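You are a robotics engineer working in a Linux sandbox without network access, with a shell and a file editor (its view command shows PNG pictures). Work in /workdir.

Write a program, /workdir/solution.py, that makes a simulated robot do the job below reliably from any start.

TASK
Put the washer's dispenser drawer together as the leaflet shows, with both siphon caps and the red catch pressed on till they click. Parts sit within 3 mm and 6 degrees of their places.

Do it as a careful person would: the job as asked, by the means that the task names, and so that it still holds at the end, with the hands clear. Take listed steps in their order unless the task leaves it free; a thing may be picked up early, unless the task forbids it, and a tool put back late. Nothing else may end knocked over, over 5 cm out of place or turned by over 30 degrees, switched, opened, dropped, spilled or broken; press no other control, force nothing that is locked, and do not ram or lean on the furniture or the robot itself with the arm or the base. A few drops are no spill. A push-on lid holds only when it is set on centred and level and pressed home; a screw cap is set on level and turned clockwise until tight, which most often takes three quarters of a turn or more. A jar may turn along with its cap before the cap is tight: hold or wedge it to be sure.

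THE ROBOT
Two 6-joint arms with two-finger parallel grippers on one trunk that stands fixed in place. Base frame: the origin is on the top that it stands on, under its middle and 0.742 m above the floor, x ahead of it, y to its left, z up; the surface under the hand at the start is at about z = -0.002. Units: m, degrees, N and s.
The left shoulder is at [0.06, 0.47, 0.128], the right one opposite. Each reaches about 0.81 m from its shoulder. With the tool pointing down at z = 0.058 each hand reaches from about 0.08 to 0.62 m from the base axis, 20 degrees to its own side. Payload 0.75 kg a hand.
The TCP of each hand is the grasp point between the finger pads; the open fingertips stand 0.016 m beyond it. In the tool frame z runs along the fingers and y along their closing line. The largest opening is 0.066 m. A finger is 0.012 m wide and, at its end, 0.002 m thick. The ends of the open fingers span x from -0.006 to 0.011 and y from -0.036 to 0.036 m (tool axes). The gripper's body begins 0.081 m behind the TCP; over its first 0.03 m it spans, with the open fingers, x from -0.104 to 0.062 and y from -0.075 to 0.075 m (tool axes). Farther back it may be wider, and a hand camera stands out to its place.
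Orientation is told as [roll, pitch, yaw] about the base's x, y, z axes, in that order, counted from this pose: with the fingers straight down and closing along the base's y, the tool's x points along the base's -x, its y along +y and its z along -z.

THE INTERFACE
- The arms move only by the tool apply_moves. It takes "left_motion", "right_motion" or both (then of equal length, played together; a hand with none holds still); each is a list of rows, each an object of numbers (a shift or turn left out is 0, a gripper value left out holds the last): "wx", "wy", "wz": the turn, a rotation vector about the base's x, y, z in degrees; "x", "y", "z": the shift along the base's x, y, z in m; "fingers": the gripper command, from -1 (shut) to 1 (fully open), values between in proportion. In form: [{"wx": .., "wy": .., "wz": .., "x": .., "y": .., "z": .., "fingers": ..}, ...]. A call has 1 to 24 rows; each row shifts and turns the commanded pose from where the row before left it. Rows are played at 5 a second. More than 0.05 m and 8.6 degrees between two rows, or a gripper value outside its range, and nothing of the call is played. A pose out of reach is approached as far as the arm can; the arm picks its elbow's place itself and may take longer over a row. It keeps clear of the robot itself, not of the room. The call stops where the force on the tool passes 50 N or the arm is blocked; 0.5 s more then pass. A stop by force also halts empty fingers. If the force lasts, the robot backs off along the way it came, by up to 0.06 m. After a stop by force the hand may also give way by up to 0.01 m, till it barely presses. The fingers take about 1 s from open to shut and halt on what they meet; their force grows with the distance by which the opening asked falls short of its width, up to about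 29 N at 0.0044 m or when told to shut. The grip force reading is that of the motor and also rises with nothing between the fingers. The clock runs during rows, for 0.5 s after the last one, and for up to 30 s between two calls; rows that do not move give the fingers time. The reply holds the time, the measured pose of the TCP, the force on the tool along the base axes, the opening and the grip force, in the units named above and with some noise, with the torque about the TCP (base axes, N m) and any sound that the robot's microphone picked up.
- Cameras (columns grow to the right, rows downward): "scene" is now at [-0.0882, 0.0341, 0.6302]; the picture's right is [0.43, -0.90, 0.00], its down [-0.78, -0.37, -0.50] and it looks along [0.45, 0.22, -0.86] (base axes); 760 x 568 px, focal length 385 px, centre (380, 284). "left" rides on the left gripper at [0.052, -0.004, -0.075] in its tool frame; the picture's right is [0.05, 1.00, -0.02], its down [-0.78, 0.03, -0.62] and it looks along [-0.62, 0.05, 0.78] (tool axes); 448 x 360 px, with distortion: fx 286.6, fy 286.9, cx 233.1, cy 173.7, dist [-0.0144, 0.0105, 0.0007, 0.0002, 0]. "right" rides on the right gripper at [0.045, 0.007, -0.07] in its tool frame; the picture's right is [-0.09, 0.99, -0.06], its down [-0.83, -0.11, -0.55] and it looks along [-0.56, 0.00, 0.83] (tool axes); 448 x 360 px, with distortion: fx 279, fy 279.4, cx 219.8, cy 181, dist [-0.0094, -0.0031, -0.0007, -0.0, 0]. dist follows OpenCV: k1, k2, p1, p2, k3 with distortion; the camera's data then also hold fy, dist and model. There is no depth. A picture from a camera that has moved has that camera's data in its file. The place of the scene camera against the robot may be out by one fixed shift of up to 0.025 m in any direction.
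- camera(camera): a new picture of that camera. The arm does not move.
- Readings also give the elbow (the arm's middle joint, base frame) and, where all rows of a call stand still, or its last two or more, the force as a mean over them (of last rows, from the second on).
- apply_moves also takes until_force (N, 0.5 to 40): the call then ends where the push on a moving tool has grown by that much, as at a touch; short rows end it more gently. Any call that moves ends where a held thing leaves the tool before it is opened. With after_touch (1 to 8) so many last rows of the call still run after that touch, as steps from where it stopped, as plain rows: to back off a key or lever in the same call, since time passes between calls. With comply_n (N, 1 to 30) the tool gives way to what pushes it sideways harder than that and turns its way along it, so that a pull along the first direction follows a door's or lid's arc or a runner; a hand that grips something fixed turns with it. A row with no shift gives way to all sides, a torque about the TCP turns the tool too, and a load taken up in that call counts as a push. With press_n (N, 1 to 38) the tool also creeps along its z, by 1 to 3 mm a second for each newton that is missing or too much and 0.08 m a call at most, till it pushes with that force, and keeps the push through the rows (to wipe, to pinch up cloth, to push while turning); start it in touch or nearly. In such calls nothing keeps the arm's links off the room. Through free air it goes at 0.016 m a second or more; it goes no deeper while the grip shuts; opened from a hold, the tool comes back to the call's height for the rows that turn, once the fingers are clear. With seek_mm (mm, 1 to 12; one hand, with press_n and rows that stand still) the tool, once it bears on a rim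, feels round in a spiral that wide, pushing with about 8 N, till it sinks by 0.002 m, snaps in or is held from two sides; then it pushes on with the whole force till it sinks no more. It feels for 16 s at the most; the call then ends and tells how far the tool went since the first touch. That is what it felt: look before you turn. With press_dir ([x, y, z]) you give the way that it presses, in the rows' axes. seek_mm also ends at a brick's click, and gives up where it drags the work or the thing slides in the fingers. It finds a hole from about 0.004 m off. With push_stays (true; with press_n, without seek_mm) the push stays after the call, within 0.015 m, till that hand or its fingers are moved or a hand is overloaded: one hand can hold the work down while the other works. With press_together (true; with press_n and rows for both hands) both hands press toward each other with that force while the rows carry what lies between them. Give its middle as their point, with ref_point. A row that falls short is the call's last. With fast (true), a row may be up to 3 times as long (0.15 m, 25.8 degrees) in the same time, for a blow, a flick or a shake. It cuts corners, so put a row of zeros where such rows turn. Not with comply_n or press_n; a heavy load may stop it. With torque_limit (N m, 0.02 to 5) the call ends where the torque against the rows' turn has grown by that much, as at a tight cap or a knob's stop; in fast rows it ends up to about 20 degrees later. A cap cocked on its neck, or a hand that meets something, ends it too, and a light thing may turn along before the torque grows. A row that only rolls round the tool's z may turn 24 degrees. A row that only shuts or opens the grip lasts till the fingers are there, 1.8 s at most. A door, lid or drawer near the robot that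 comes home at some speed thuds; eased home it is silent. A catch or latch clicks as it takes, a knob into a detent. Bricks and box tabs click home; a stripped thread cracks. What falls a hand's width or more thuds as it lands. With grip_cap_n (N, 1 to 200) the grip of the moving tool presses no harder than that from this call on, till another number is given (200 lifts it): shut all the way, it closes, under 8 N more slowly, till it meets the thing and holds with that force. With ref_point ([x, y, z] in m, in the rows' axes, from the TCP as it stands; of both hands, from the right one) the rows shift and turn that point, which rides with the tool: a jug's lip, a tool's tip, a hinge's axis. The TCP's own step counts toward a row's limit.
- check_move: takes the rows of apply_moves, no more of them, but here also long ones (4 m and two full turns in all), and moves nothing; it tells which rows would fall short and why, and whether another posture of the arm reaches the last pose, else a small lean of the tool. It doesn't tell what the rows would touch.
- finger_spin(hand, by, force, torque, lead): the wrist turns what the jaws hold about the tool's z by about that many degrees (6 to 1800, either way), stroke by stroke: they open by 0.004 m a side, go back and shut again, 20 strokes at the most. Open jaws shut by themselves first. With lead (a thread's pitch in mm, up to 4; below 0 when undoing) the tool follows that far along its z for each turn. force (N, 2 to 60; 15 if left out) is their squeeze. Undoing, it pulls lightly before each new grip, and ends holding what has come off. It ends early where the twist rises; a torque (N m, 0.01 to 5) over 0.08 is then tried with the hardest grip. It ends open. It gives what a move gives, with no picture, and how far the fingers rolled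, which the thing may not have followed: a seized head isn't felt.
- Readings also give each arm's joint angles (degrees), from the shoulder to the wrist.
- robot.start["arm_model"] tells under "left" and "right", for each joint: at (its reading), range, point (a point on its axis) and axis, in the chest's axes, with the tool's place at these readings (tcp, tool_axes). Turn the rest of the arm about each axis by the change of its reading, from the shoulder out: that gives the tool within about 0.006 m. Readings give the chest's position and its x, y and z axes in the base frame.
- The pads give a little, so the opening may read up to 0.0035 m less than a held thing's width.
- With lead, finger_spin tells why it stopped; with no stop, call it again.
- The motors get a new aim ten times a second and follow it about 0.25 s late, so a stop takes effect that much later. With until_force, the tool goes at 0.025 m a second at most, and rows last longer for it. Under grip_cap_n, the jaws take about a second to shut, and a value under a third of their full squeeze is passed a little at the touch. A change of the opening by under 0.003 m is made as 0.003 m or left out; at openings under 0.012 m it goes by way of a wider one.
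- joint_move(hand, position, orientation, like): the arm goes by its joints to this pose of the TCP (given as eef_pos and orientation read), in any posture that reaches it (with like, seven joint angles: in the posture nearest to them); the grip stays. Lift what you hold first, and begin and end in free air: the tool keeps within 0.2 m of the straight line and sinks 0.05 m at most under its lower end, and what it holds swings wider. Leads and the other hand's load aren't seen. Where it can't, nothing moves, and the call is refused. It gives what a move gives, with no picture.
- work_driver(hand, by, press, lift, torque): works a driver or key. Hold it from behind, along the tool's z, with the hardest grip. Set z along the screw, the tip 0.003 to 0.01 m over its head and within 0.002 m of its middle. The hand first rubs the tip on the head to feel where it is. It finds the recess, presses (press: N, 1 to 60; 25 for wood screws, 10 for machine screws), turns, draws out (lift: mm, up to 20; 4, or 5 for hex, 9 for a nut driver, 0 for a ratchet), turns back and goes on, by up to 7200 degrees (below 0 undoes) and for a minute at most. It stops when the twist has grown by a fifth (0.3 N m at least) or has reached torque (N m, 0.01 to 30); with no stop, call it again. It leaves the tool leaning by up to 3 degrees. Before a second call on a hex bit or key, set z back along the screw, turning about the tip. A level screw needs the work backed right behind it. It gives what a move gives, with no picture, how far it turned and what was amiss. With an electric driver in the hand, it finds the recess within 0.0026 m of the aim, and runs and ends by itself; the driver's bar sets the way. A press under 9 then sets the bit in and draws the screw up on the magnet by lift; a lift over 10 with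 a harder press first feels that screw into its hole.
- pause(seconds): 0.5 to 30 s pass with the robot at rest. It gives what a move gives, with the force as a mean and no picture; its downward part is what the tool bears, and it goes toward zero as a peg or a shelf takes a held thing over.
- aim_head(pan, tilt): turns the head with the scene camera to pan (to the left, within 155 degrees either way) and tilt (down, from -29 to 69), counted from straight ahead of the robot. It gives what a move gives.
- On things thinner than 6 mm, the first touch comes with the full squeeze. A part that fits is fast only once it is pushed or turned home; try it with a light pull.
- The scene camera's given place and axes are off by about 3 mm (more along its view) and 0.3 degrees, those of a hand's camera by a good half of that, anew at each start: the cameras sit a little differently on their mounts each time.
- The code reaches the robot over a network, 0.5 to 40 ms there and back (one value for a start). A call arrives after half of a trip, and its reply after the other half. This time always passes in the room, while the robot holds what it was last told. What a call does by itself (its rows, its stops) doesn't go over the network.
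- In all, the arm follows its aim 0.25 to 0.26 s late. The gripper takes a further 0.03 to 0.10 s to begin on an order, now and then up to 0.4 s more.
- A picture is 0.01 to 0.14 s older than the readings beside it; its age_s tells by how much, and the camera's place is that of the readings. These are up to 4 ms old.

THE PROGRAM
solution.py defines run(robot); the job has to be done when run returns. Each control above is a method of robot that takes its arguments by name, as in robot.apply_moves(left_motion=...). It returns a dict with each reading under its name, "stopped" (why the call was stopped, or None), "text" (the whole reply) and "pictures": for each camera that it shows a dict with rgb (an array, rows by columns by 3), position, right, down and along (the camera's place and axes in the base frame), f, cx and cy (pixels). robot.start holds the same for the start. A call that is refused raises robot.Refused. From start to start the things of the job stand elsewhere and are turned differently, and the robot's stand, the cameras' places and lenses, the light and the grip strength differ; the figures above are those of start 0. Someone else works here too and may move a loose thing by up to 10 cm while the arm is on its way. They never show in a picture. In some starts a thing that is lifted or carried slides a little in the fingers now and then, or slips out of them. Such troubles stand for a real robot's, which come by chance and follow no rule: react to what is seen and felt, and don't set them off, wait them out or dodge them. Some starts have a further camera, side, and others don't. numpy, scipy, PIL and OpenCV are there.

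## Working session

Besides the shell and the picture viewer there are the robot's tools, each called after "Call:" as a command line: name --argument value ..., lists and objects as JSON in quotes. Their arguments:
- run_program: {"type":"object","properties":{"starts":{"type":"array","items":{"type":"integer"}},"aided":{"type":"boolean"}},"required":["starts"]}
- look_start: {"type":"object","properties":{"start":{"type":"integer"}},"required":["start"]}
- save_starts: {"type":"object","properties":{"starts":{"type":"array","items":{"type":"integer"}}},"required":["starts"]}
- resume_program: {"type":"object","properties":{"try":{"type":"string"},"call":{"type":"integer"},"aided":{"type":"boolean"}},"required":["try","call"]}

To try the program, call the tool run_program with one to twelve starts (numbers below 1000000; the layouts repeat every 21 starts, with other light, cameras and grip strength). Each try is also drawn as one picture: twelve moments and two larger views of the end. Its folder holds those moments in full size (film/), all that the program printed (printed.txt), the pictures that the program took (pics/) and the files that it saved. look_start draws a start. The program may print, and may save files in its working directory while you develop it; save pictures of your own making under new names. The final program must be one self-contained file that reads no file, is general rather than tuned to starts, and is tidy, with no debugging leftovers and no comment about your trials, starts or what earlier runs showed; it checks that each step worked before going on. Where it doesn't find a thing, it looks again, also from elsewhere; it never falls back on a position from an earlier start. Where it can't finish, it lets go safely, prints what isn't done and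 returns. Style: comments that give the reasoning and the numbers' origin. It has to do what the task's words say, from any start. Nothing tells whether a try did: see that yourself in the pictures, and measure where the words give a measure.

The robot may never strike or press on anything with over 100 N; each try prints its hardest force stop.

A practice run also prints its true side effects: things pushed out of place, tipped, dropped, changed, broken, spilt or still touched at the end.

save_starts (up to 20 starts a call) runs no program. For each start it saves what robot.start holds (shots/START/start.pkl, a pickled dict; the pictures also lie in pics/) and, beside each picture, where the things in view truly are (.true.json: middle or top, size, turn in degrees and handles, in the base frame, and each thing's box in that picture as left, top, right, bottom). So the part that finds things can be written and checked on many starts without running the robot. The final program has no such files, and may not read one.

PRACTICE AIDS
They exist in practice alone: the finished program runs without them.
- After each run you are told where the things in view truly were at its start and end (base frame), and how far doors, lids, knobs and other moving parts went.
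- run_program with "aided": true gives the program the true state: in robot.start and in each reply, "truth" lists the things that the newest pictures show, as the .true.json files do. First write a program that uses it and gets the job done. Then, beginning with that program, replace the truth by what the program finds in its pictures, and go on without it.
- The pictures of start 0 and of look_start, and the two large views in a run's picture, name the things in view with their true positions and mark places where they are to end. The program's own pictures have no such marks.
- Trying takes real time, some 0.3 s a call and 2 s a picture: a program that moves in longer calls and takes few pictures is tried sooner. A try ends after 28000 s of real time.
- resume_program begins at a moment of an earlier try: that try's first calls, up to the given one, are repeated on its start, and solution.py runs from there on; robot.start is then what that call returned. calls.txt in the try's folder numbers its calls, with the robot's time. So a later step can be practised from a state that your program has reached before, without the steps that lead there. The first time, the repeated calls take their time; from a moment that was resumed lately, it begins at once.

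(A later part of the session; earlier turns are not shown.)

```bash
cd /workdir && cat src/h_space.py src/i_plan.py src/j_place.py
```

```text
# ----------------------------------------------------------------------------------------
# Free space and routes
# ----------------------------------------------------------------------------------------

def skin(corners, spacing):
    """Points along all the lines between a small solid's corners."""
    points = np.vstack([np.linspace(a, b, int(np.linalg.norm(b - a) / spacing) + 2)
                        for a, b in itertools.combinations(corners, 2)])
    kept = np.unique((points / spacing).round(), axis=0, return_index=True)[1]
    return np.vstack([corners, points[kept]])


FINGER_SKIN = np.vstack([skin(FINGER_END, 6 * MM), skin(FINGER_ROOT[8:], 15 * MM)])
# The finger rail, the big camera on the -x side, and the gripper's motor up to the wrist.
BODY_SKIN = np.vstack([skin(block(*box) * MM, 18 * MM) for box in (
    (16, 75, (-100, -72)), ((-100, -50), 28, (-135, -96)), ((-60, 35), 35, (-230, -95)))])


def hand_points(arm, width):
    camera = block(10, 10, (-17, 3)) * MM + arm.bracket[:3, 3]
    return np.vstack(finger_solids(width, [FINGER_SKIN]) + [BODY_SKIN, camera])


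class Space:
    """A height map of the table and what stands on it, but for the things `without`."""

    # The head's post leans back from the base frame's origin.
    POST_FOOT, POST_WAY, POST_RADIUS = np.array([0, 0, 0.12]), unit([-0.3, 0, 1]), 0.028

    def __init__(self, world, without=()):
        self.floor = world.table
        self.top = world.unknown_heights() + np.float32(world.table)
        stands = [((0, 0), 0.055, 0.075), ((0, 0), 0.037, 0.135)]
        stands += [(arm.chain.shoulder[:2], 0.065, 0.16) for arm in world.arms]
        for place, radius, height in stands:
            self._raise(rod(radius / MM, (0, height / MM)) * MM + np.r_[place, 0], [])
        for arm in world.arms:  # the robot keeps its hands out of this box round an arm's foot
            self._raise(block(104, 104, (0, 85)) * MM + arm.chain.shoulder * [1, 1, 0], [])
        for thing in world.things:
            if thing.pose is not None and thing.holder is None and thing not in without:
                for solid in thing.model.shape.parts:
                    corners = [apply(thing.pose, part * world.scale) for part in solid]
                    self._raise(corners[0], corners[1:] if thing.pose[2, 2] > 0.99 else [])
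        self._grown = {}

    def _raise(self, corners, hollows):
        layer = np.full_like(self.top, -1)
        for part, height in [(corners, corners[:, 2].max())] + [(h, h[:, 2].min()) for h in hollows]:
            cv2.fillConvexPoly(layer, cv2.convexHull(cells_of(part)), float(height))
        np.maximum(self.top, layer, self.top)

    def heights(self, points, margin):
        """The highest thing within `margin` of each point, seen from above."""
        if margin not in self._grown:
            disc = cv2.getStructuringElement(cv2.MORPH_ELLIPSE, (2 * round(margin / CELL) + 1,) * 2)
            self._grown[margin] = cv2.dilate(self.top, disc)
        cells = cells_of(points).clip(0, MAP_SIZE - 1)
        return self._grown[margin][cells[:, 1], cells[:, 0]]

    def gap(self, points, margin):
        """The least height of points over everything that is within `margin` beside them."""
        post = np.linalg.norm(np.cross(points - self.POST_FOOT, self.POST_WAY), axis=1).min()
        return min((points[:, 2] - self.heights(points, margin)).min(), post - self.POST_RADIUS)


def joint_line(arm, a, b, step):
    """Joint readings from a to b, about `step` of the tool's way apart and slower at both ends."""
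    poses = [arm.chain.tool(q) for q in np.linspace(a, b, 7)]
    ways = np.array([difference(T, U) for T, U in zip(poses[1:], poses)])
    rows = max(np.linalg.norm(ways[:, :3], axis=1).sum() / step,
               np.linalg.norm(ways[:, 3:], axis=1).sum() / (6 * DEG), np.abs(b - a).max() / (7 * DEG))
    t = np.linspace(0, 1, int(rows) + 3)[1:]
    return list(a + np.outer(t - 0.06 * np.sin(2 * math.pi * t), b - a))


def drawn_in(arm, q, rise, reach):
    """The posture with the wrist higher and at most `reach` from the shoulder."""
    T, points, _ = arm.chain.frames(q)
    wrist = points[3] + rise * UP - arm.chain.shoulder
    out = np.linalg.norm(wrist[:2])
    wrist[:2] *= min(1, math.sqrt(max(reach ** 2 - wrist[2] ** 2, 0.2 ** 2)) / out)
    result = arm.chain.joints(shifted(T, arm.chain.shoulder + wrist - points[3]), q)
    if result is None:
        return q
    return result if arm.strain(result) < 3 else np.r_[result[:3], q[3:]]


def route(arm, goal, space, points, step):
    """The lowest of a few arched ways to `goal` that keeps these points of the tool clear."""
    def gap(q):
        return space.gap(apply(arm.tool(q), points), 16 * MM)

    wanted = min(22 * MM, gap(arm.q) - 2 * MM, gap(goal) - 2 * MM)
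    tight = []
    for rise, reach in [(0, 1), (0.04, 0.59), (0.1, 0.58), (0.1, 0.45), (0.2, 0.5), (0.12, 0.3)]:
        stops = [arm.q, goal]
        if rise:
            stops[1:1] = [drawn_in(arm, q, rise, reach) for q in stops]
        path = [q for a, b in zip(stops, stops[1:]) for q in joint_line(arm, a, b, step)]
        least = min(map(gap, path + list((np.array(path[1:]) + path[:-1]) / 2)))
        if least >= wanted and not any(arm.refusals(path)):
            return path
        if min(wanted, 0) - 0.01 < least < wanted:
            tight.append((least, path))
    for _, path in sorted(tight, key=lambda option: -option[0]):
        if not any(arm.refusals(path)):
            return path
    arm.barred.append(goal)
    raise Trouble("there is no clear way for the %s arm" % arm.hand)


def viewpoints(arm, space, target, distance, tilts):
    """Clear postures, with their costs, from which the hand's camera looks at a point.

    The camera is aimed some 35 degrees off the fingers, so a tilt of 35 looks straight down.
    """
    mount, points = arm.mount(), hand_points(arm, OPEN)
    for yaw, (rank, tilt) in itertools.product(range(0, 360, 20), enumerate(tilts)):
        rotation = turn_z(yaw * DEG) @ FINGERS_DOWN @ turn_y(tilt * DEG)
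        T = pose(rotation, target - rotation @ (mount[:3, 3] + mount[:3, 2] * distance))
        q = arm.joints_for(T)
        if arm.strain(q) < 5 and space.gap(apply(T, points), 16 * MM) > 18 * MM:
            yield arm.strain(q) + 0.6 * rank + 0.3 * np.abs(q - arm.q).max(), q


# ----------------------------------------------------------------------------------------
# The leaflet's steps, and choosing a hand and a grip for each
# ----------------------------------------------------------------------------------------

class Grip:
    """The pads pinch `width` mm at `point` of a part. They close along the y axis of `frame`, a
    rotation of the part's axes; the hand leans by `lean` degrees about that line, camera side up."""

    def __init__(self, point, width, frame, lean, cost, deeper):
        self.point, self.width, self.cost = np.array(point) * MM, width * MM, cost
        self.rotation = frame @ FINGERS_DOWN @ turn_y(lean * DEG)
        self.pad = PAD - [0, 0, deeper * MM]

    def tool(self, scale):
        return pose(self.rotation, self.point * scale - self.rotation @ self.pad)

    def as_held(self, held):
        """This grip as it has turned out, with the part at `held` in the tool's frame."""
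        grip = copy.copy(self)
        grip.rotation, grip.point, grip.pad = held[:3, :3].T, np.zeros(3), held[:3, 3]
        return grip

    def opening(self, scale, spare):
        return min(OPEN, self.width * scale + spare)


# Leans with their costs. A part that stands is taken from above, leaning only for reach. One
# that lies has to turn by a right angle: about half of it at the table and half at its seat.
FROM_ABOVE = [(0, 0), (12, 0.3), (-12, 0.3), (24, 1), (-24, 1.2), (34, 2)]
ASLANT = [(40, 0), (45, 0.2), (35, 0.2), (-45, 2), (-50, 2)]
# These only serve to move or turn a part on the table.
CROSSWISE = [(90, 0), (-90, 0), (70, 1), (-70, 1), (110, 1), (-110, 1), (135, 2), (-135, 2)]
ALONG_X, ALONG_Y, ALONG_Z = turn_z(90 * DEG), np.eye(3), turn_x(-90 * DEG)
REVERSED = turn_z(180 * DEG)


def grips(point, width, frames, leans, cost=0.0, deeper=0.0):
    return [Grip(point, width, frame, lean, cost + extra, deeper) for frame in frames for lean, extra in leans]


class Step:
    """A part and its seat on its `ground`, the height over the seat at which it meets the rim,
    and how closely it has to be centred there (all in mm)."""

    def __init__(self, name, ground, seat, mouth, play, all_grips, clicks=False):
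        self.name, self.ground, self.grips, self.clicks = name, ground, all_grips, clicks
        self.seat, self.mouth, self.play = np.array(seat) * MM, mouth * MM, play * MM


# Each grip is as deep as the walls round the seat let the fingertips go. The gate is taken
# across its tab: the jaws then centre it where its slot is tightest, and the camera sees its face.
GATE_GRIPS = (grips((0, 0, 42), 28, [ALONG_X], FROM_ABOVE + [(-34, 1.6)])
              + grips((0, 0, 42), 8, [ALONG_Y], FROM_ABOVE, 4)
              + grips((0, 0, 43), 28, [ALONG_X], ASLANT + CROSSWISE, 3, deeper=-4))
CATCH_GRIPS = (grips((0, 0, 12), 28, [ALONG_X], ASLANT + FROM_ABOVE + CROSSWISE, deeper=-0.5)
               + grips((0, 0, 11), 22, [ALONG_Z, ALONG_Z @ REVERSED], FROM_ABOVE, 2))
INSERT_GRIPS = (grips((0, 0, 39.5), 52.4, [ALONG_X], FROM_ABOVE)
                + grips((0, 0, 42), 52.4, [ALONG_X], FROM_ABOVE, 0.5)
                + grips((0, 0, 41), 52.4, [ALONG_X], ASLANT + CROSSWISE, 3))
BLEACH_GRIPS = INSERT_GRIPS + grips((0, 24.6, 39), 3.2, [ALONG_Y, REVERSED], FROM_ABOVE + ASLANT, 6)
SOFTENER_GRIPS = INSERT_GRIPS + grips((0, 39.6, 39), 3.2, [ALONG_Y, REVERSED], FROM_ABOVE + ASLANT, 6)
CAP_GRIPS = (grips((0, 0, 48), 23, [ALONG_Y], ASLANT + FROM_ABOVE, deeper=2.5)
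             + grips((0, 0, 29), 18, [ALONG_Y], CROSSWISE, deeper=2)
             + grips((0, 0, 27), 54, [ALONG_Z, ALONG_Z @ REVERSED], [(0, 0)], 4))
FASCIA_GRIPS = grips((0, -1.35, 58.5), 13.9, [ALONG_Y, REVERSED], FROM_ABOVE)
DRAWER_GRIPS = (grips((-62.5, -15, 29), 3, [ALONG_X, ALONG_X @ REVERSED], FROM_ABOVE)
                + grips((-28, 92, 29), 3, [ALONG_Y, REVERSED], FROM_ABOVE, 0.5))

STEPS = [
    Step("gate", "drawer", (-28.5, 23.5, 4), 32, 0.5, GATE_GRIPS),
    Step("catch", "drawer", (34, 75.5, 30.5), 11, 0.7, CATCH_GRIPS, clicks=True),
    Step("bleach insert", "drawer", (34, 30.5, 4), 32, 0.9, BLEACH_GRIPS),
    Step("softener insert", "drawer", (34, -41.5, 4), 52, 0.9, SOFTENER_GRIPS),
    Step("bleach cap", "bleach insert", (0, 0, 8), 28, 0.8, CAP_GRIPS, clicks=True),
    Step("softener cap", "softener insert", (0, 0, 8), 28, 0.8, CAP_GRIPS, clicks=True),
    Step("fascia", "drawer", (0, -99.8, 3), 53, 0.5, FASCIA_GRIPS),
]
SLIDE = Step("drawer", None, (0, 0, 0), 0, 0, DRAWER_GRIPS)

# An arm takes a part, turned by `twin`, with a grip. `goal` is the twin of the part to put on
# its seat or, for a stop on the way, its pose on the table.
Carry = collections.namedtuple("Carry", "arm grip twin goal is_stop")

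PICK_SPARE, DROP_SPARE = 16 * MM, 8 * MM  # how much wider than the part the jaws open
STOP_COST = 5


def backed_off(T, by):
    return shifted(T, -by * T[:3, 2])


class Planner:
    def __init__(self, world, step, without=()):
        self.world, self.step, self.thing = world, step, world[step.name]
        self.space = Space(world, [self.thing, *without])

    def has_room(self, T):
        points = apply(T, self.thing.model.shape.points * self.world.scale)
        return self.space.heights(points, 12 * MM).max() < self.world.table + MM

    def cost(self, arm, poses, opening, play=math.inf):
        """The cost of passing through these tool poses, if they have to be met within `play`."""
        cost = max(arm.strain(arm.joints_for(T)) for T in poses)
        if cost < math.inf:
            # With the elbow bent by less than 70 degrees, the arm begins to move in jerks.
            cost += 0.2 * MM / play * max(70 - arm.joints_for(poses[1])[2] / DEG, 0)
            points = hand_points(arm, opening)
            tips = points[:, 2] > -15 * MM
            for T in poses:
                placed = apply(T, points)
                if self.space.gap(placed[tips], 0) < 0.5 * MM or self.space.gap(placed[~tips], 4 * MM) < 4 * MM:
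                    return math.inf
                cost += 0.7 * (self.space.gap(placed[tips], 4 * MM) < 0.5 * MM)
                cost += 0.7 * (self.space.gap(placed[~tips], 16 * MM) < 8 * MM)
        return cost

    def options(self, T, picking, rise, among=None, play=math.inf):
        """For each (arm, grip) that works on the part at T: its cost and the part's best twin."""
        scale, result = self.world.scale, {}
        for arm, grip in among or itertools.product(self.world.arms, self.step.grips):
            opening = grip.opening(scale, PICK_SPARE if picking else DROP_SPARE)
            for twin in self.thing.model.twins:
                tool = T @ twin @ grip.tool(scale)
                if abs(tool[2, 1]) < 0.14 and tool[2, 2] < -0.45:
                    poses = [tool, shifted(tool, rise * UP)] + [backed_off(tool, 0.045)] * picking
                    cost = self.cost(arm, poses, opening, play) + grip.cost / 2
                    if cost < result.get((arm, grip), [math.inf])[0]:
                        result[arm, grip] = cost, twin
        return result

    def endings(self, seat, among=None):
        return self.options(seat, False, self.step.mouth + 0.025, among, self.step.play)

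    def stops(self, arms):
        """Poses, with their costs, in which the part could rest within easy reach of these arms."""
        world, model = self.world, self.thing.model
        room = cv2.distanceTransform(np.uint8(self.space.top < world.table + MM), cv2.DIST_L2, 5) * CELL
        room -= np.sort(model.shape.high - model.shape.low)[0] / 2
        cost = 8 * np.maximum(0.06 - room, 0) + 100 * ((room < 0.014) | (MAP_XY[..., 0] < 0.08))
        for arm in world.arms:
            reach = np.linalg.norm(MAP_XY - arm.chain.shoulder[:2], axis=2)
            cost += 100 * (reach < 0.2) + 40 * (reach - 0.36) ** 2 * (arm in arms)
        for _ in range(20):
            at = np.unravel_index(cost.argmin(), cost.shape)
            for rank, rest in enumerate(model.rests if cost[at] < 100 else ()):
                for yaw in range(0, 360 // len(model.twins) if abs(rest[2, 2]) > 0.9 else 360, 30):
                    T = model.resting(turn_z(yaw * DEG) @ rest, MAP_XY[at], world.table, world.scale)
                    if self.has_room(T):
                        yield cost[at] + rank, T
            cost[np.linalg.norm(MAP_XY - MAP_XY[at], axis=2) < 0.035] = 100

    def plan(self, seat, held=None, direct=True):
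        """The cheapest next carry towards the seat, for a part at rest or already `held` in a grip.

        A stop on the table lets the other hand take over, or the same one with another grip.
        """
        thing = self.thing
        picks = {(thing.holder, held): (0, None)} if held else self.options(thing.pose, True, 0.035)
        if not picks:
            return None
        least, best = math.inf, None
        for key, (cost, twin) in self.endings(seat, picks).items() if direct else ():
            if picks[key][0] + cost < least:
                least, best = picks[key][0] + cost, Carry(*key, picks[key][1], twin, False)
        ends = self.endings(seat) if least > STOP_COST else {}
        if not ends:
            return best
        first, last = (min(choice, key=lambda key: choice[key][0]) for choice in (picks, ends))
        for stop_cost, stop in self.stops({first[0], last[0]}):
            if STOP_COST + stop_cost + picks[first][0] + ends[last][0] < least:
                drops = self.options(stop, False, 0.035, picks)
                again = self.options(stop, True, 0.035, ends) if drops else {}
                if again:
                    key = min(drops, key=lambda key: picks[key][0] + drops[key][0])
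                    cost = STOP_COST + stop_cost + picks[key][0] + drops[key][0] \
                        + min(again[other][0] + ends[other][0] for other in again)
                    if cost < least:
                        least, best = cost, Carry(*key, picks[key][1], stop @ drops[key][1], True)
        return best

    def plan_set_down(self, held):
        """Any carry that leaves the held part at rest on the table."""
        key = (self.thing.holder, held)
        for _, stop in self.stops({key[0]}):
            for _, twin in self.options(stop, False, 0.035, [key]).values():
                return Carry(*key, None, stop @ twin, True)
        return None


def plan_slide(world, step, seat, home):
    """Where a seat is hard to reach: a slide of the drawer that makes it much easier.

    The drawer stays within 35 mm and 20 degrees of `home`, so it still counts as in its place.
    """
    drawer = world["drawer"]
    placer, mover = (Planner(world, each, world.load_of(drawer)) for each in (step, SLIDE))

    def effort(T):
        return min([cost for cost, _ in placer.endings(T @ inverse(drawer.pose) @ seat).values()] + [math.inf])

    least, best = effort(drawer.pose) - 4, None
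    picks = mover.options(drawer.pose, True, 0.035) if least > 0 else {}
    for way, yaw in itertools.product(range(0, 360, 30), (0, -10, 10, -20, 20)) if picks else ():
        T = nudged(home, np.r_[turn_z(way * DEG)[0] * 0.035, 0, 0, yaw * DEG])
        cost = effort(T) + abs(yaw) / 50 if mover.has_room(T) else math.inf
        for key, (extra, _) in mover.options(T, False, 0.035, picks).items() if cost < least else ():
            if cost + (picks[key][0] + extra) / 2 < least:
                least, best = cost + (picks[key][0] + extra) / 2, Carry(*key, np.eye(4), T, True)
    return best


# ----------------------------------------------------------------------------------------
# Lowering a part into its seat
# ----------------------------------------------------------------------------------------

class Descent:
    """Takes a held part down to the pose target(), whose rim it meets `mouth` above that."""

    def __init__(self, world, thing, target, mouth):
        self.world, self.thing, self.arm = world, thing, thing.holder
        self.target, self.mouth = target, mouth
        self.offset = np.zeros(3)

    def aim(self, rise):
        return shifted(self.target() @ pose(None, self.offset), rise * UP) @ inverse(self.thing.pose)

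    def miss(self):
        return self.arm.miss(self.aim(0), self.thing.pose[:3, 3])

    def centre(self, play):
        """Come down to just over the rim. Joints that keep moving one way stick least, so the
        sideways corrections are made on the way down, and from higher up again if need be."""
        rise, lowest = self.miss()[2], self.mouth + 2.5 * MM
        for _ in range(16):
            centred = np.linalg.norm(self.miss()[:2]) < play
            if rise > lowest:
                rise = max(rise - (4 if centred else 2) * MM, lowest)
            elif centred:
                return
            else:
                rise += 4 * MM
            self.arm.move(self.aim(rise))

    def sink(self):
        """Go on down till the part bears on something. True if that is the seat."""
        arm, held = self.arm, self.thing.pose
        rise, check = self.miss()[2], self.mouth - 3 * MM
        while rise > -12 * MM and self.miss()[2] - rise < 7 * MM and arm.force[2] < 9:
            # On a rim, a part may just swivel between the pads with hardly more force than the
            # joints' friction shows (4 N), so it has to be looked at.
            if rise > 7 * MM and (rise < check or arm.force[2] > 4.3):
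                self.world.look(arm)
                check = check if rise >= check else -1
                if np.linalg.norm(difference(self.thing.pose, held)[3:]) > 4 * DEG:
                    return False
            rise -= 3 * MM
            arm.move(self.aim(rise), free=False)
        return self.miss()[2] < 7 * MM


def bear_down(arm, limit):
    """Push harder and harder from where the tool is, till something snaps in or at `limit` N."""
    snaps, T = arm.snaps, arm.tool()
    for force in range(4, limit + 24, 4):
        arm.push(T, force)
        if arm.snaps > snaps or arm.force[2] > limit:
            break
    arm.push(arm.tool(), 0)
```

```bash
cd /workdir && cat src/k_task.py; cat exp/dev.py
```

```text
# ----------------------------------------------------------------------------------------
# The job
# ----------------------------------------------------------------------------------------

# Points of the table whose pictures together cover what each hand reaches.
SURVEY = {"left": [(0.33, 0.5), (0.36, 0.3), (0.38, 0.1), (0.18, 0.08), (0.1, 0.26)],
          "right": [(0.33, -0.3), (0.38, -0.08), (0.25, 0.1), (0.12, -0.17)]}
FARTHER = [(0.2, -0.33), (0.05, -0.12), (0.05, 0.14), (0.2, 0.35), (0.2, 0.62), (0.38, -0.5)]


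class Job:
    def __init__(self, robot):
        self.world = World(robot)
        self.parked = set()
        self.done = []          # the steps that are finished
        self.sought = set()     # things that a whole search hasn't found
        self.carry = None       # how the part in hand is held, and where it goes
        self.home = None        # where the drawer stood when it was found
        self.snaps = 0          # how many snaps had been heard when the part was picked up
        self.presses = 0        # how often the fingertips have pressed it since
        self.jammed = False     # whether it wouldn't go in as it is held now

    # Moving about

    def clear_for(self, arm):
        for other in self.world.arms:
            if other is not arm:
                self.park(other)

    def go(self, arm, T):
        self.clear_for(arm)
        self.parked.discard(arm)
        self.travel(arm, T)

    def park(self, arm):
        if arm not in self.parked:
            self.travel(arm, pose(FINGERS_DOWN, arm.chain.shoulder + [0.22, 0, 0.12]))
            self.parked.add(arm)

    def travel(self, arm, T):
        """Rise clear, cross over, and come down on T."""
        space, points, load = Space(self.world), hand_points(arm, arm.width), self.world.held_by(arm)
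        if load:
            points = np.vstack([points, apply(load.pose, load.model.shape.points * self.world.scale)])

        def clear_over(U):
            for _ in range(8):
                higher = shifted(U, 0.015 * UP)
                if space.gap(apply(U, points), 16 * MM) > 22 * MM or arm.strain(arm.joints_for(higher)) == math.inf:
                    break
                U = higher
            return U

        start, end = clear_over(arm.tool()), clear_over(T)
        if arm.joints_for(end) is None:
            raise Trouble("a pose is out of reach")
        if start[2, 3] > arm.tool()[2, 3]:
            arm.move(start)
        arm.follow(route(arm, arm.joints_for(end), space, points, 0.025 if load else 0.035))
        if end is not T:
            arm.move(T)

    # Finding things

    def view_of(self, target, distance, tilts=(20, 10, 0, -10), arms=None, dislike=lambda way: 0):
        """Take a picture of a point. `dislike` is a cost on the direction that it is seen from."""
        world, space = self.world, Space(self.world)
        options = [(cost + dislike(-(arm.tool(q) @ arm.mount())[:3, 2]) + (arm in self.parked)
                    + 3 * bool(world.held_by(arm)), arm, q)
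                   for arm in arms or world.arms for cost, q in viewpoints(arm, space, target, distance, tilts)]
        for _, arm, q in sorted(options, key=lambda option: option[0])[:6]:
            self.clear_for(arm)
            if arm.reaches(arm.tool(q)):
                self.go(arm, arm.tool(q))
                if arm.width < 0.06 and not world.held_by(arm):
                    arm.fingers(OPEN)
                return world.look(arm)
        return None

    def survey(self):
        world, views = self.world, []
        for arm in world.arms:
            for place in SURVEY[arm.hand]:
                view = self.view_of(np.r_[place, 0], 0.38, arms=[arm])
                if view and not any(earlier.arm is arm for earlier in views):
                    for width in (0.02, 0.04, OPEN):
                        arm.fingers(width)
                        world.find_fingers(arm, world.picture(arm), arm.width)
                views += [view] * bool(view)
        for thing in world.things:
            self.identify(thing, views)
        world.bare[:] = False
        for view in views:
            world.note_bare(view)
        return True

    def identify(self, thing, views):
        """Look for a thing in these pictures: at its seat, on its stand, or on the table."""
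        world = self.world
        for step in STEPS:
            if step.name == thing.name and thing.handled and world[step.ground].pose is not None:
                seats = [pose(None, step.seat * world.scale + rise * MM * UP) for rise in (0, 5)]
                world.find_on(thing, world[step.ground], seats, spread_of((1.5, 1.5, 3), 3), views)
        if thing.pose is None and thing.model is GATE and world["block"].pose is not None:
            # It stands in the block's slot or on the ledge beside that.
            places = [pose(None, np.array([x, y, 5]) * MM * world.scale)
                      for x in (-10, 0, 10) for y in (-17, 0, 17)]
            world.find_on(thing, world["block"], places, spread_of((4, 4, 0.5), 3), views)
        if thing.pose is None:
            world.find(thing, views)

    def locate(self, thing):
        """Make sure of a thing's place and of which way round it is; search if it isn't there."""
        if thing.pose is not None and (thing.checked or self.inspect(thing)):
            return True
        places = [np.r_[place, 0] for place in FARTHER + SURVEY["left"] + SURVEY["right"]]
        if thing.last_seen is not None:
            near = np.r_[thing.last_seen[:2], 0]
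            places = [near] + sorted(places, key=lambda place: np.linalg.norm(place - near))
        # A second search looks from nearer and lower down.
        distance, tilts = (0.27, (0, 15, -10, 30)) if thing in self.sought else (0.33, (20, 35, 5, -10))
        for place in places:
            view = self.view_of(place, distance, tilts)
            if view:
                self.world.note_bare(view)
                self.identify(thing, [view])
                if thing.pose is not None and self.inspect(thing):
                    return True
        return False

    def take_stock(self, step):
        """Know where everything is, since the rest has to be steered round as well."""
        world = self.world
        for thing in world.things:
            if thing.holder and thing.holder.width < 0.3 * self.carry.grip.width:
                world.lose(thing)
            fitted = next((other for other in self.done if other.name == thing.name), None)
            needed = thing.name in ("drawer", step.name)
            if fitted and thing.pose is None:
                world.put(thing, self.seat_of(fitted), spread_of(1, 1), on=world[fitted.ground])
            if fitted or thing.holder or thing in self.sought and not needed:
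                continue
            if needed or thing.doubted or thing.pose is None:
                thing.checked &= not thing.doubted
                if self.locate(thing):
                    thing.doubted = False
                    self.sought.discard(thing)
                elif thing in self.sought:
                    raise Impossible("the %s can't be found" % thing.name)
                else:
                    self.sought.add(thing)
                    raise Trouble("the %s hasn't been found yet" % thing.name)
        if self.home is None or not DRAWER.alike(self.home, world["drawer"].pose, 0.05, 30 * DEG):
            self.home = world["drawer"].pose

    def inspect(self, thing):
        """Close pictures from different sides, till they agree with the estimate and tell its ends."""
        world, shape, ways = self.world, thing.model.shape, []
        distance = 0.12 + 0.6 * np.linalg.norm(shape.high - shape.low)
        for _ in range(4):
            in_doubt = thing.model.two_ended and thing.on is None and thing.lead < 1
            # The catch's ends differ in their faces, the fascia's sides likewise.
            telling = thing.pose[:3, 2 if thing.model is CATCH else 1] * in_doubt

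            def dislike(way):
                return sum(4 * max(way @ other, 0) ** 4 for other in ways) - 6 * min(abs(way @ telling), 0.7)

            view = self.view_of(world.middle(thing), distance, (15, 0, 30, -15), dislike=dislike)
            if view is None or thing.pose is None:
                break
            ways.append(-view.camera()[:3, 2])
            thing.checked |= thing in view.fits and view.fits[thing].support > 0.65
            if thing.checked and (thing.lead >= 1 or not in_doubt):
                break
        if not thing.checked:
            world.lose(thing)
        return thing.checked

    def watch(self, arm, thing):
        """A picture in which this thing, if in view, has to be where it is thought to be."""
        if thing in self.world.look(arm).missed:
            thing.doubted = True
            raise Trouble("the %s isn't where it was" % thing.name)

    # Handling them

    def seat_of(self, step):
        return self.world[step.ground].pose @ pose(None, step.seat * self.world.scale)

    def at_seat(self, step, mm, degrees):
        thing = self.world[step.name]
        return thing.on is self.world[step.ground] \
            and thing.model.alike(thing.pose, self.seat_of(step), mm * MM, degrees * DEG)

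    def snapped(self):
        return sum(arm.snaps for arm in self.world.arms) > self.snaps

    def choose(self, step):
        """The next carry whose ends the robot agrees to reach."""
        world, thing, seat = self.world, self.world[step.name], self.seat_of(step)
        planner = Planner(world, step)
        for _ in range(10):
            if thing.holder:
                carry = planner.plan(seat, self.carry.grip.as_held(thing.pose), not self.jammed) \
                    or planner.plan(seat, self.carry.grip)
            else:
                carry = planner.plan(seat)
            if carry is None:
                break
            ends = [carry.goal if carry.is_stop else seat @ carry.goal]
            ends += [] if thing.holder else [thing.pose @ carry.twin]
            self.clear_for(carry.arm)
            if all(carry.arm.reaches(T @ carry.grip.tool(world.scale)) for T in ends):
                return carry
        thing.doubted = thing.holder is None
        raise Trouble("no grip takes the %s to its place" % step.name)

    def grasp(self, thing, carry):
        """Close the jaws on a thing, looking at it twice on the way in."""
        world, arm, planned = self.world, carry.arm, thing.pose
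        opening = carry.grip.opening(world.scale, PICK_SPARE)

        def aim(back):
            if not thing.model.alike(thing.pose, planned, 12 * MM, 12 * DEG):
                raise Trouble("the %s lies otherwise than planned" % thing.name)
            return backed_off(thing.pose @ carry.twin @ carry.grip.tool(world.scale), back)

        self.go(arm, aim(0.045))
        arm.fingers(opening)
        self.watch(arm, thing)
        arm.move(aim(0.025))
        self.watch(arm, thing)
        for back in (0.016, 0.008, 0.003, 0):
            arm.move(aim(back), free=back > 0)
        arm.fingers(0)
        width = carry.grip.width * world.scale
        if not max(width - 4.5 * MM, 0.3 * width) < arm.width < width + 2.5 * MM:
            arm.fingers(opening)
            arm.move(backed_off(arm.tool(), 0.04), free=False)
            thing.doubted = True
            raise Trouble("the grip on the %s missed" % thing.name)

    def pick(self, thing, carry):
        world, arm = self.world, carry.arm
        self.grasp(thing, carry)
        # The jaws centre the part and square it to themselves; the other errors stay.
        wanted, pinched = inverse(carry.grip.tool(world.scale)), pose(None, carry.grip.point * world.scale)
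        off = difference(inverse(arm.tool()) @ thing.pose @ carry.twin @ pinched, wanted @ pinched)
        held = nudged(pose(None, PAD), off * [1, 0, 1, 0, 1, 0]) @ shifted(wanted, -PAD)
        about = lever(held[:3, 3] - PAD)
        world.put(thing, held, about @ spread_of((1.2, 0.7, 1.2), (1.5, 2.5, 1.5)) @ about.T, holder=arm)
        thing.handled, self.jammed = True, False
        self.snaps, self.presses = sum(each.snaps for each in world.arms), 0
        arm.move(shifted(arm.tool(), 0.035 * UP), 0.008, free=False)
        world.look(arm)

    def release(self, carry):
        arm = carry.arm
        arm.push(arm.tool(), 0)  # a tool that still pushed would lunge when it lets go
        arm.fingers(carry.grip.opening(self.world.scale, DROP_SPARE))
        arm.move(shifted(arm.tool(), 0.03 * UP), 0.008, free=False)
        self.world.look(arm)

    def slide_drawer(self, carry):
        world, drawer, arm = self.world, self.world["drawer"], carry.arm
        self.grasp(drawer, carry)
        before = arm.tool()
        try:
            arm.move(carry.goal @ inverse(drawer.pose) @ before, 0.004, free=False)
        finally:
            for thing in world.load_of(drawer):
                thing.pose = arm.tool() @ inverse(before) @ thing.pose
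            world.loosen(drawer, spread_of(3, (1, 1, 3)))
            drawer.checked = False
            self.release(carry)

    def set_down(self, thing, carry):
        world = self.world
        descent = Descent(world, thing, lambda: carry.goal, 0)
        self.go(carry.arm, descent.aim(0.025))
        world.look(carry.arm)
        carry.arm.move(descent.aim(6 * MM))
        if not descent.sink():
            world.bare &= np.linalg.norm(MAP_XY - world.middle(thing)[:2], axis=2) > 0.03
            raise Trouble("something is in the way under the %s" % thing.name)
        world.put(thing, carry.arm.tool() @ thing.pose, spread_of((3, 3, 1), (1.5, 1.5, 4)))
        self.release(carry)

    def insert(self, step, carry):
        world, thing, arm, drawer = self.world, self.world[step.name], carry.arm, self.world["drawer"]
        descent = Descent(world, thing, lambda: self.seat_of(step) @ carry.goal, step.mouth * world.scale)
        self.go(arm, descent.aim(descent.mouth + 0.025))
        # Where the pictures err by more than the play, a millimetre to one side finds the way in.
        for offset in [(0, 0)] * 3 + [(0, 0.8), (0, -0.8), (1, 0), (-1, 0), (0, 1.6), (0, -1.6)]:
            descent.offset = np.r_[offset, 0] * MM
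            self.watch(arm, drawer)
            if np.linalg.norm(difference(inverse(thing.pose), carry.grip.tool(world.scale))[3:]) > 15 * DEG:
                raise Trouble("the %s has swivelled in the fingers" % step.name)
            arm.move(descent.aim(descent.mouth + 0.011))
            self.watch(arm, drawer)
            descent.centre(step.play)
            arrived = descent.sink() or self.snapped()
            world.loosen(drawer, spread_of((1, 1, 0), (0, 0, 0.5)))
            if arrived:
                break
            arm.move(shifted(arm.tool(), (descent.mouth + 0.02 - descent.miss()[2]) * UP), 0.008, free=False)
        else:
            self.jammed = True
            raise Trouble("the %s doesn't go in" % step.name)
        if step.clicks and not self.snapped():
            bear_down(arm, 15)  # with more, the part would slide between the pads
        world.put(thing, arm.tool() @ thing.pose, spread_of((1.5, 1.5, 2.5), 2), on=world[step.ground])
        self.release(carry)

    def press(self, step):
        """Push a part home with the shut fingertips."""
        world, thing = self.world, self.world[step.name]
        planner, options = Planner(world, step), []

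        def aim(rotation, tip, rise):
            top = apply(thing.pose, [0, 0, thing.model.shape.high[2] * world.scale])
            return pose(rotation, top + rise * UP - rotation @ tip)

        for arm, yaw, (lean, cost) in itertools.product(world.arms, range(0, 360, 15), FROM_ABOVE):
            way = turn_z(yaw * DEG) @ FINGERS_DOWN @ turn_y(lean * DEG), np.array([4.5 - 5 * np.sign(lean), 0, 16.5]) * MM
            cost += planner.cost(arm, [aim(*way, 0), aim(*way, 0.025)], 0) + 2 * (arm in self.parked)
            if cost < math.inf:
                options.append((cost + 0.3 * np.abs(arm.joints_for(aim(*way, 0)) - arm.q).max(), arm, way))
        self.presses += 1
        if not options:
            raise Trouble("no hand gets at the %s" % step.name)
        _, arm, way = min(options, key=lambda option: option[0])
        self.go(arm, aim(*way, 0.025))
        self.watch(arm, world["drawer"])
        arm.fingers(0)
        for rise in (12, 7, 3, 0):
            arm.move(aim(*way, rise * MM), free=rise > 0)
        bear_down(arm, 40)  # push fits take up to 28 N, and friction hides some
        arm.move(aim(*way, 0.025), free=False)
        arm.fingers(0.05)
        world.loosen(thing, spread_of((0.5, 0.5, 3), 1))
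        world.look(arm)

    def advance(self, step):
        """Do the next thing that this step needs. True once there is nothing left to do."""
        world, thing = self.world, self.world[step.name]
        if step.clicks and thing.on is world[step.ground] and self.snapped():
            return True
        self.take_stock(step)
        if self.at_seat(step, 3, 6) and (not step.clicks or self.presses >= 2):
            return True
        if step.clicks and self.at_seat(step, 9, 12) and self.presses < 2:
            self.press(step)
            return False
        slide = None if thing.holder else plan_slide(world, step, self.seat_of(step), self.home)
        if slide:
            self.slide_drawer(slide)
            return False
        self.carry = self.choose(step)
        if not thing.holder:
            self.pick(thing, self.carry)
        if self.carry.is_stop:
            self.set_down(thing, self.carry)
        else:
            self.insert(step, self.carry)
        return False

    def finish(self):
        """Put down whatever is still in a hand, and take both hands away."""
        for step in STEPS:
            thing = self.world[step.name]
            if thing.holder and thing.holder.width > 0.3 * self.carry.grip.width:
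                carry = Planner(self.world, step).plan_set_down(self.carry.grip)
                if carry:
                    self.set_down(thing, carry)
        for arm in self.world.arms:
            self.park(arm)
        return True


def persist(action, tries):
    """Repeat an action until it reports that it is finished."""
    for _ in range(tries):
        try:
            if action():
                return
        except Trouble as trouble:
            print("Trying again:", trouble)
    raise Impossible("%d tries weren't enough" % tries)


def run(robot):
    job = Job(robot)
    try:
        persist(job.survey, 3)
        for step in STEPS:
            persist(functools.partial(job.advance, step), 10)
            job.done.append(step)
    except Impossible as reason:
        print("Not fitted (%s): %s" % (reason, ", ".join(step.name for step in STEPS if step not in job.done)))
    try:
        persist(job.finish, 3)
    except Impossible:
        print("The hands couldn't be taken clear.")

import pickle,time,traceback
LOGF=None;NOW=dict(call=0,t=0,truth=None);REC=[];CHK=[];TRUE={}
def log(*a): LOGF.write('[%d %.0fs] '%(NOW['call'],NOW['t'])+' '.join(map(str,a))+'\n');LOGF.flush()
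def r1(v,k=1e3): return '('+' '.join('%.1f'%(x*k) for x in np.ravel(v))+')'
def short(n): return {'softener insert':'sI','bleach insert':'bI','softener cap':'sC','bleach cap':'bC'}.get(n,n)
class Spy:
    def __init__(s,r): s.r=r;s.start=r.start;s.Refused=r.Refused
    def apply_moves(s,**k):
        NOW['call']+=1;r=s.r.apply_moves(**k);NOW['t']=r['t'];h=[x[:-7] for x in k if x.endswith('_motion')][0]
        REC.append(('move',k,{a:b for a,b in r.items() if a!='pictures'}))
        extra=[l for l in r['text'].split('\n') if l and not l.startswith(('t:','left_','right_','chest','head ','left joints','right joints'))]
        if r['stopped'] or extra: log('  TEXT',r['stopped'],extra)
        return r
    def check_move(s,**k):
        r=s.r.check_move(**k);CHK.append(r['text'])
        if 'short' in r['text']: log('  CHECK',r['text'][:130])
        return r
    def camera(s,**k):
        NOW['call']+=1;r=s.r.camera(**k);NOW['truth']=r.get('truth');TRUE.update({t['name']:t for t in r.get('truth') or []});d=dict(r['pictures'][k['camera']]);d['rgb']=cv2.imencode('.png',d['rgb'])[1]
        REC.append(('camera',k,d,r.get('truth')));return r
def wrap(cls,name,before=None,after=None):
    f=getattr(cls,name)
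    def g(*a,**k):
        if before: before(*a,**k)
        r=f(*a,**k)
        if after: after(r,*a,**k)
        return r
    setattr(cls,name,g)
def overlay(w,v,name):
    z=2;im=cv2.resize(v.picture.rgb[:,:,::-1],None,fx=z,fy=z,interpolation=cv2.INTER_CUBIC)
    for th in w.things:
        if th.pose is None or th.holder not in(None,v.arm): continue
        G=w.expect(v,th)[0];o=Outline(v.picture,th.model,w.scale,G,w.in_front(v,th,G))
        for q in o.uv: cv2.circle(im,tuple((((q+.5)*z-.5)*16).round().astype(int).tolist()),16,(255,0,255) if th in v.fits else (0,255,255),-1,cv2.LINE_AA,4)
    cv2.imwrite(name,im)
def after_look(v,w,arm):
    v.call=NOW['call'];log('  look',arm.hand[0],' '.join('%s %.2f/%d/%.0f'%(short(t.name),f.support,f.evidence,f.surprise) for t,f in v.fits.items()),'MISSED %s'%[t.name for t in v.missed] if v.missed else '')
    if w.placed(): overlay(w,v,'v%03d.jpg'%NOW['call'])
SNAP={}
def before_look(w,arm):
    SNAP[NOW['call']+1]=dict(hand=arm.hand,arms=[(a.errors.copy(),a.q.copy(),a.width) for a in w.arms],scale=w.scale,table=w.table,cov=w.cov.copy(),things=[(t.pose,t.holder and t.holder.hand,t.on and t.on.name,t.lead) for t in w.things])
wrap(World,'look',before_look,after_look)
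wrap(World,'lose',lambda w,t:t.pose is not None and log('  lose',t.name))
CTX={}
def after_play(r,a,rows,**k):
    c=CTX.get('f')
    if c:
        try: log('    ',c(a),'F',r1(a.force,1),'w %.1f'%(a.width*1e3))
        except Exception: pass
wrap(Arm,'_play',after=after_play)
def rel(A,B):
    D=inverse(B)@A;return r1(D[:3,3])+r1(turn_vector(D[:3,:3]),1/DEG)
def b_pick(j,th,c):
    arm,g,tw=c[:3]
    log('PICK',th.name,arm.hand,'lean %.0f'%(math.atan2(g.rotation[2,0],-g.rotation[2,2])/DEG),'at',r1(j.world.middle(th)),'lead %.1f'%th.lead,'s %.3f table %.1f'%(j.world.scale,j.world.table*1e3),'expect w %.1f'%(g.width*j.world.scale*1e3))
    CTX['f']=lambda a:'in hand '+rel(inverse(th.pose),g.tool(j.world.scale)) if th.holder else rel(a.tool(),th.pose@tw@g.tool(j.world.scale));CTX['g']=g
def b_lower(d,w,th,seat,mouth):
    log('LOWER',th.name,'to',r1(seat()[:3,3]),'mouth %.1f'%(mouth*1e3));CTX['f']=lambda a:rel(a.tool()@th.pose,seat())+' hand'+rel(inverse(th.pose),CTX['g'].tool(w.scale))
def b_press(j,st,*a):
    log('PRESS',st.name);th=j.world[st.name];CTX['f']=lambda a:r1(apply(inverse(j.seat_of(st))@a.tool(),[.0045,0,.0165])-[0,0,th.model.shape.high[2]*j.world.scale])
def b_adv(j,st):
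    CTX['f']=None;th=j.world[st.name]
    log('STEP',st.name,rel(th.pose,j.seat_of(st)) if th.pose is not None and th.on is j.world[st.ground] else '')
wrap(Job,'grasp',b_pick);wrap(Descent,'__init__',b_lower);wrap(Descent,'sink',lambda d:log('sink'),lambda r,d:log('SUNK',r,r1(d.miss())));wrap(Job,'press',b_press);wrap(Job,'advance',b_adv)
wrap(Job,'release',lambda *a:CTX.update(f=None));wrap(Job,'inspect',lambda j,t:log('INSPECT',t.name,'%.1f'%t.lead))
wrap(Trouble,'__init__',lambda s,m:log('TROUBLE',m))
wrap(Job,'identify',after=lambda r,j,t,v:log('found',t.name,None if t.pose is None else r1(j.world.middle(t))+' up %.2f lead %.1f n %d'%(t.pose[2,2],t.lead,sum(t in x.fits for x in v))))
def verdict(robot):
    for c in('left','right','scene'): TRUE.update({t['name']:t for t in robot.camera(camera=c).get('truth') or []})
    if 'dispenser drawer' not in TRUE: return
    D=TRUE['dispenser drawer'];s=sum(D['size'])/.371;o=[];C=lambda t:np.array(t.get('centre',t.get('middle')))
    for n,p,f in(('liquid gate',(-28.5,23.5,2),180),('release catch',(34,75.5,14),180),('bleach insert',(34,30.5,-1),90),('softener insert',(34,-41.5,-1),180),('bleach siphon cap',(34,30.5,11.5),1),('softener siphon cap',(34,-41.5,11.5),1),('fascia panel',(0,-100.2,9.7),360)):
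        t=TRUE.get(n)
        if not t: o.append(n+' ?');continue
        e=(C(t)-C(D))@turn_z(D['yaw']*DEG)/MM-np.array(p)*s;a=wrapped(t['yaw']-D['yaw'],f);log('END',n,r1(e,1),'%.0f'%a,t.get('tilt'))
        if np.linalg.norm(e)>2.6 or abs(a)>4 or (t.get('tilt') or 0)>4: o.append(n+r1(e,1)+'%.0f tilt %s'%(a,t.get('tilt')))
    print('VERDICT',o or 'ok')
_run=run
def run(robot):
    global LOGF
    LOGF=open('log.txt','w');NOW.update(call=0,t=0);REC.clear();CHK.clear();TRUE.clear();SNAP.clear();t=time.process_time()
    try: _run(Spy(robot))
    except Exception: print(traceback.format_exc()[-700:]);log(traceback.format_exc())
    print('snaps',sum('snap' in e[2]['text'] for e in REC if e[0]=='move'),'thuds',sum('thud' in e[2]['text'] for e in REC if e[0]=='move'))
    if 'truth' in robot.start: verdict(robot)
    log('END cpu %.0f'%(time.process_time()-t));SNAP['chk']=CHK;pickle.dump((robot.start,REC,SNAP),open('rec.pkl','wb'))
```

```bash
cd /workdir; cat tmp/snap.py tmp/tr.py tmp/retrack.py tmp/sum.sh tmp/lg.sh tmp/show.py tmp/ed.py; ls runs | tail -30
```

```text
from lib import *
from types import SimpleNamespace as NS
class Run:
    def __init__(s,r):
        s.name=r;s.d='/workdir/runs/%03d_start%s'%(int(r.split('_')[0]),r.split('_')[1]);s.start,s.rec,s.snap=pickle.load(open(s.d+'/rec.pkl','rb'))
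    def world(s,c):
        w=World(NS(start=s.start));S=s.snap[c];A={a.hand:a for a in w.arms}
        for a,(e,q,wd) in zip(w.arms,S['arms']): a.errors,a.q,a.width=e.copy(),q,wd
        w.scale,w.table,w.cov=S['scale'],S['table'],S['cov'].copy()
        for t,(p,h,o,l) in zip(w.things,S['things']): t.pose,t.holder,t.on,t.lead=p,h and A[h],o and w[o],l
        return w
    def data(s,c): e=s.rec[c-1];return dict(e[2],rgb=cv2.imdecode(e[2]['rgb'],1))
    def view(s,w,c):
        S=s.snap[c];i=int(S['hand']=='right');a=w.arms[i];a.q,a.width=S['arms'][i][1:];return View(a,s.data(c),a.width)
    def truth(s,c): return {t['name']:t for t in s.rec[c-1][3] or []}
def over(w,v,z=2,box=None,only=None,gamma=1):
    im=cv2.resize((255*(v.picture.rgb[:,:,::-1]/255)**gamma).astype('u1'),None,fx=z,fy=z,interpolation=cv2.INTER_CUBIC);U=[]
    for th in w.things:
        if th.pose is None or th.holder not in(None,v.arm): continue
        G=w.expect(v,th)[0];o=Outline(v.picture,th.model,w.scale,G,w.in_front(v,th,G))
        if th.name==box: U=o.uv
        if only and th.name not in only: continue
        for q,r,l in zip(o.uv,o.rim,o.lit): cv2.circle(im,tuple((((q+.5)*z-.5)*16).round().astype(int).tolist()),18,(255,0,255) if r else (0,0,255) if l else (0,255,255),-1,cv2.LINE_AA,4)
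    if len(U): a=np.maximum(U.min(0)-15,0)*z;b=(U.max(0)+15)*z;im=im[int(a[1]):int(b[1]),int(a[0]):int(b[0])]
    return im
def show(ims,cols,labels=None,scale=1):
    if os.path.exists('/workdir/tmp/a.png'): os.remove('/workdir/tmp/a.png')
    mont(ims,'/workdir/tmp/a.png',cols,scale,True,labels)
from snap import *
from fake import NAMES
LONG={v[0]:k for k,v in NAMES.items()}
name=sys.argv[1];st=next(s for s in STEPS if s.name==name)
for r in sys.argv[3:]:
    R=Run(r);n=0
    for c in sorted(k for k in R.snap if k!='chk'):
        S=R.snap[c];w=R.world(c);th=w[name];g=w[st.ground]
        if not th.holder or g.pose is None: continue
        E=inverse(g.pose)@th.holder.tool()@th.pose;m=th.model.shape.middle*w.scale;e=(apply(E,m)-m-st.seat*w.scale)/MM
        T=R.truth(c)
        if LONG[name] not in T or LONG[st.ground] not in T or np.linalg.norm(e[:2])>15 or e[2]>st.mouth/MM+float(os.environ.get('H',3)): continue
        A,B=T[LONG[name]],T[LONG[st.ground]];t=((np.array(A['centre'])-B['centre'])@turn_z(B['yaw']*DEG)+g.model.shape.middle*w.scale-m-st.seat*w.scale)/MM
        print(r,c,'est',e.round(1),(turn_vector(E[:3,:3])/DEG).round(1),'true',t.round(1),wrapped(A['yaw']-B['yaw'],180),A['tilt'],'d',(e-t).round(1));n+=1
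        if n>=int(sys.argv[2]): break
from snap import *
from fake import NAMES
LONG={v[0]:k for k,v in NAMES.items()}
def errs(R,w,c,st):
    th,g=w[st.name],w[st.ground];T=R.truth(c)
    if LONG[st.name] not in T or LONG[st.ground] not in T: return None
    E=inverse(g.pose)@th.holder.tool()@th.pose;m=th.model.shape.middle*w.scale;e=apply(E,m)/MM
    A,B=T[LONG[st.name]],T[LONG[st.ground]];t=((np.array(A['centre'])-B['centre'])@turn_z(heading(g.pose[:3,0]))+g.model.shape.middle*w.scale)/MM if 0 else ((np.array(A['centre'])-B['centre'])@turn_z(B['yaw']*DEG)+g.model.shape.middle*w.scale)/MM
    return np.r_[e-t,math.acos(min(1,E[2,2]))/DEG,A['tilt']]
def retrack(R,name,model=None,prior=((1.2,.7,1.2),(1.5,2.5,1.5)),blind=False):
    """the first carry to the seat, from the looks before the pick to the first two looks over the seat"""
    st=next(s for s in STEPS if s.name==name);C=sorted(k for k in R.snap if k!='chk');i=[t.name for t in World(NS(start=R.start)).things].index(name)
    L=open(R.d+'/log.txt').read().split('\n');c1=next((int(l[1:].split()[0]) for l in L if 'LOWER '+name in l and 'mouth 0.0' not in l),None)
    if c1 is None: return None
    k=C.index(c1);w=R.world(C[k-2]);th=w[name]
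    if model: th.model=model
    for c in C[k-2:k+3]:
        S=R.snap[c];a=w.arms[int(S['hand']=='right')]
        if c==c1:
            a._read(R.rec[c-3][2]);want=S['things'][i][0];H=min((inverse(a.tool())@th.pose@t for t in th.model.twins),key=lambda H:np.linalg.norm(difference(H,want)[3:]))
            p=pose(None,apply(inverse(want),PAD));off=difference(H@p,want@p);held=nudged(pose(None,PAD),off*[1,0,1,0,1,0])@shifted(want,-PAD);ab=lever(held[:3,3]-PAD);w.put(th,held,ab@spread_of(*prior)@ab.T,holder=a)
        a.q,a.width=S['arms'][w.arms.index(a)][1:];w.picture=lambda arm:R.data(c);v=w.look(a)
        if blind and th.holder: th.pose=held
    e=errs(R,w,c,st)
    return None if e is None else np.r_[e,v.fits[th].support if th in v.fits else 0,difference(th.pose,held)[4]/DEG]
def fas(h=68.3,b=2.5,r=3,top=50.5,gx=44): return Model([[block(75, (-8.4, 5.6), (0, h), r, 2, (0, b))],[block(41, (-13.6, -8.4), (12.3, 17.2), 2.2, 0)],[block((30.7, gx), (5.6, 12.8), (0, 45))], [block((-gx, -30.7), (5.6, 12.8), (0, 45))],[block(gx, (5.6, 12.8), (45, top))]],3, "white", 0.4, 1)
if __name__=='__main__':
    RS=[Run(r) for r in '12_0 12_7 13_2 13_3 13_8 13_13 13_17 13_19'.split()]
    for k in eval(sys.argv[1]):
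        kk={a:k.pop(a) for a in('prior','blind') if a in k};E=np.array([retrack(R,'fascia',fas(**k),**kk) for R in RS]);print(k,kk,'\n x',E[:,0].round(1),'z',E[:,2].round(1),'piv',E[:,6].round(1),'sup %.3f'%E[:,5].mean())
    print('y',E[:,1].round(1),'true tilt',E[:,4])
#!/bin/bash
for r in "$@"; do d=$(printf "/workdir/runs/%03d_start%s" ${r%_*} ${r#*_}); echo "== $r"
grep -E "STEP.*\(|PICK|LOWER|SUNK|PRESS|TROUBLE|END cpu|TEXT|CHECK|lose" $d/log.txt | sed -E 's/ [0-9]+s\] +/] /; s/-0\.0/0/g; s/ s [0-9.]+ table.*//; s/ mouth.*//' | cut -c1-${W:-110}; done
#!/bin/bash
# lg.sh run_start from_call to_call
d=$(printf "/workdir/runs/%03d_start%s" ${1%_*} ${1#*_}); [ "$1" = dry ] && d=/tmp/dry
awk -v a=$2 -v b=$3 '{n=substr($1,2)+0} n>=a && n<=b' $d/log.txt | sed 's/ hand([^F]*F/ F/; s/ [0-9]*s\]  */] /; s/-0\.0/0/g; s/ w [0-9.]*$//' | cut -c1-${4:-150}
import sys,os
sys.path.insert(0,'/workdir/tmp')
from mont import mont
# usage: show.py cols scale run:call,call run:call
fs=[];labs=[]
for a in sys.argv[3:]:
    r,c=a.split(':');d=r if r[0]=='/' else 'runs/%03d_start%s'%(int(r.split('_')[0]),r.split('_')[1])
    for k in c.split(','): fs.append('%s/v%03d.jpg'%(d,int(k)));labs.append(r[-8:]+':'+k)
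if os.path.exists('tmp/a.png'): os.remove('tmp/a.png')
mont(fs,'tmp/a.png',int(sys.argv[1]),float(sys.argv[2]),True,labs)
import glob
def edit(f,*pairs):
    p=glob.glob('/workdir/src/%s_*.py'%f)[0] if len(f)==1 else '/workdir/'+f;s=open(p).read()
    for a,b in zip(pairs[::2],pairs[1::2]):
        if isinstance(a,tuple):
            i=s.index(a[0]);j=s.index(a[1],i+1) if a[1] else len(s);s=s[:i]+b+s[j:]
        else:
            assert s.count(a)==1,(s.count(a),a);s=s.replace(a,b)
    open(p,'w').write(s)
008_start3
008_start5
008_start6
008_start7
008_start8
009_start0
009_start1
009_start10
009_start13
009_start17
009_start19
009_start2
009_start3
009_start5
009_start6
009_start7
009_start8
010_start0
010_start7
011_start0
012_start0
012_start7
013_start1
013_start13
013_start15
013_start17
013_start19
013_start2
013_start3
013_start8
```

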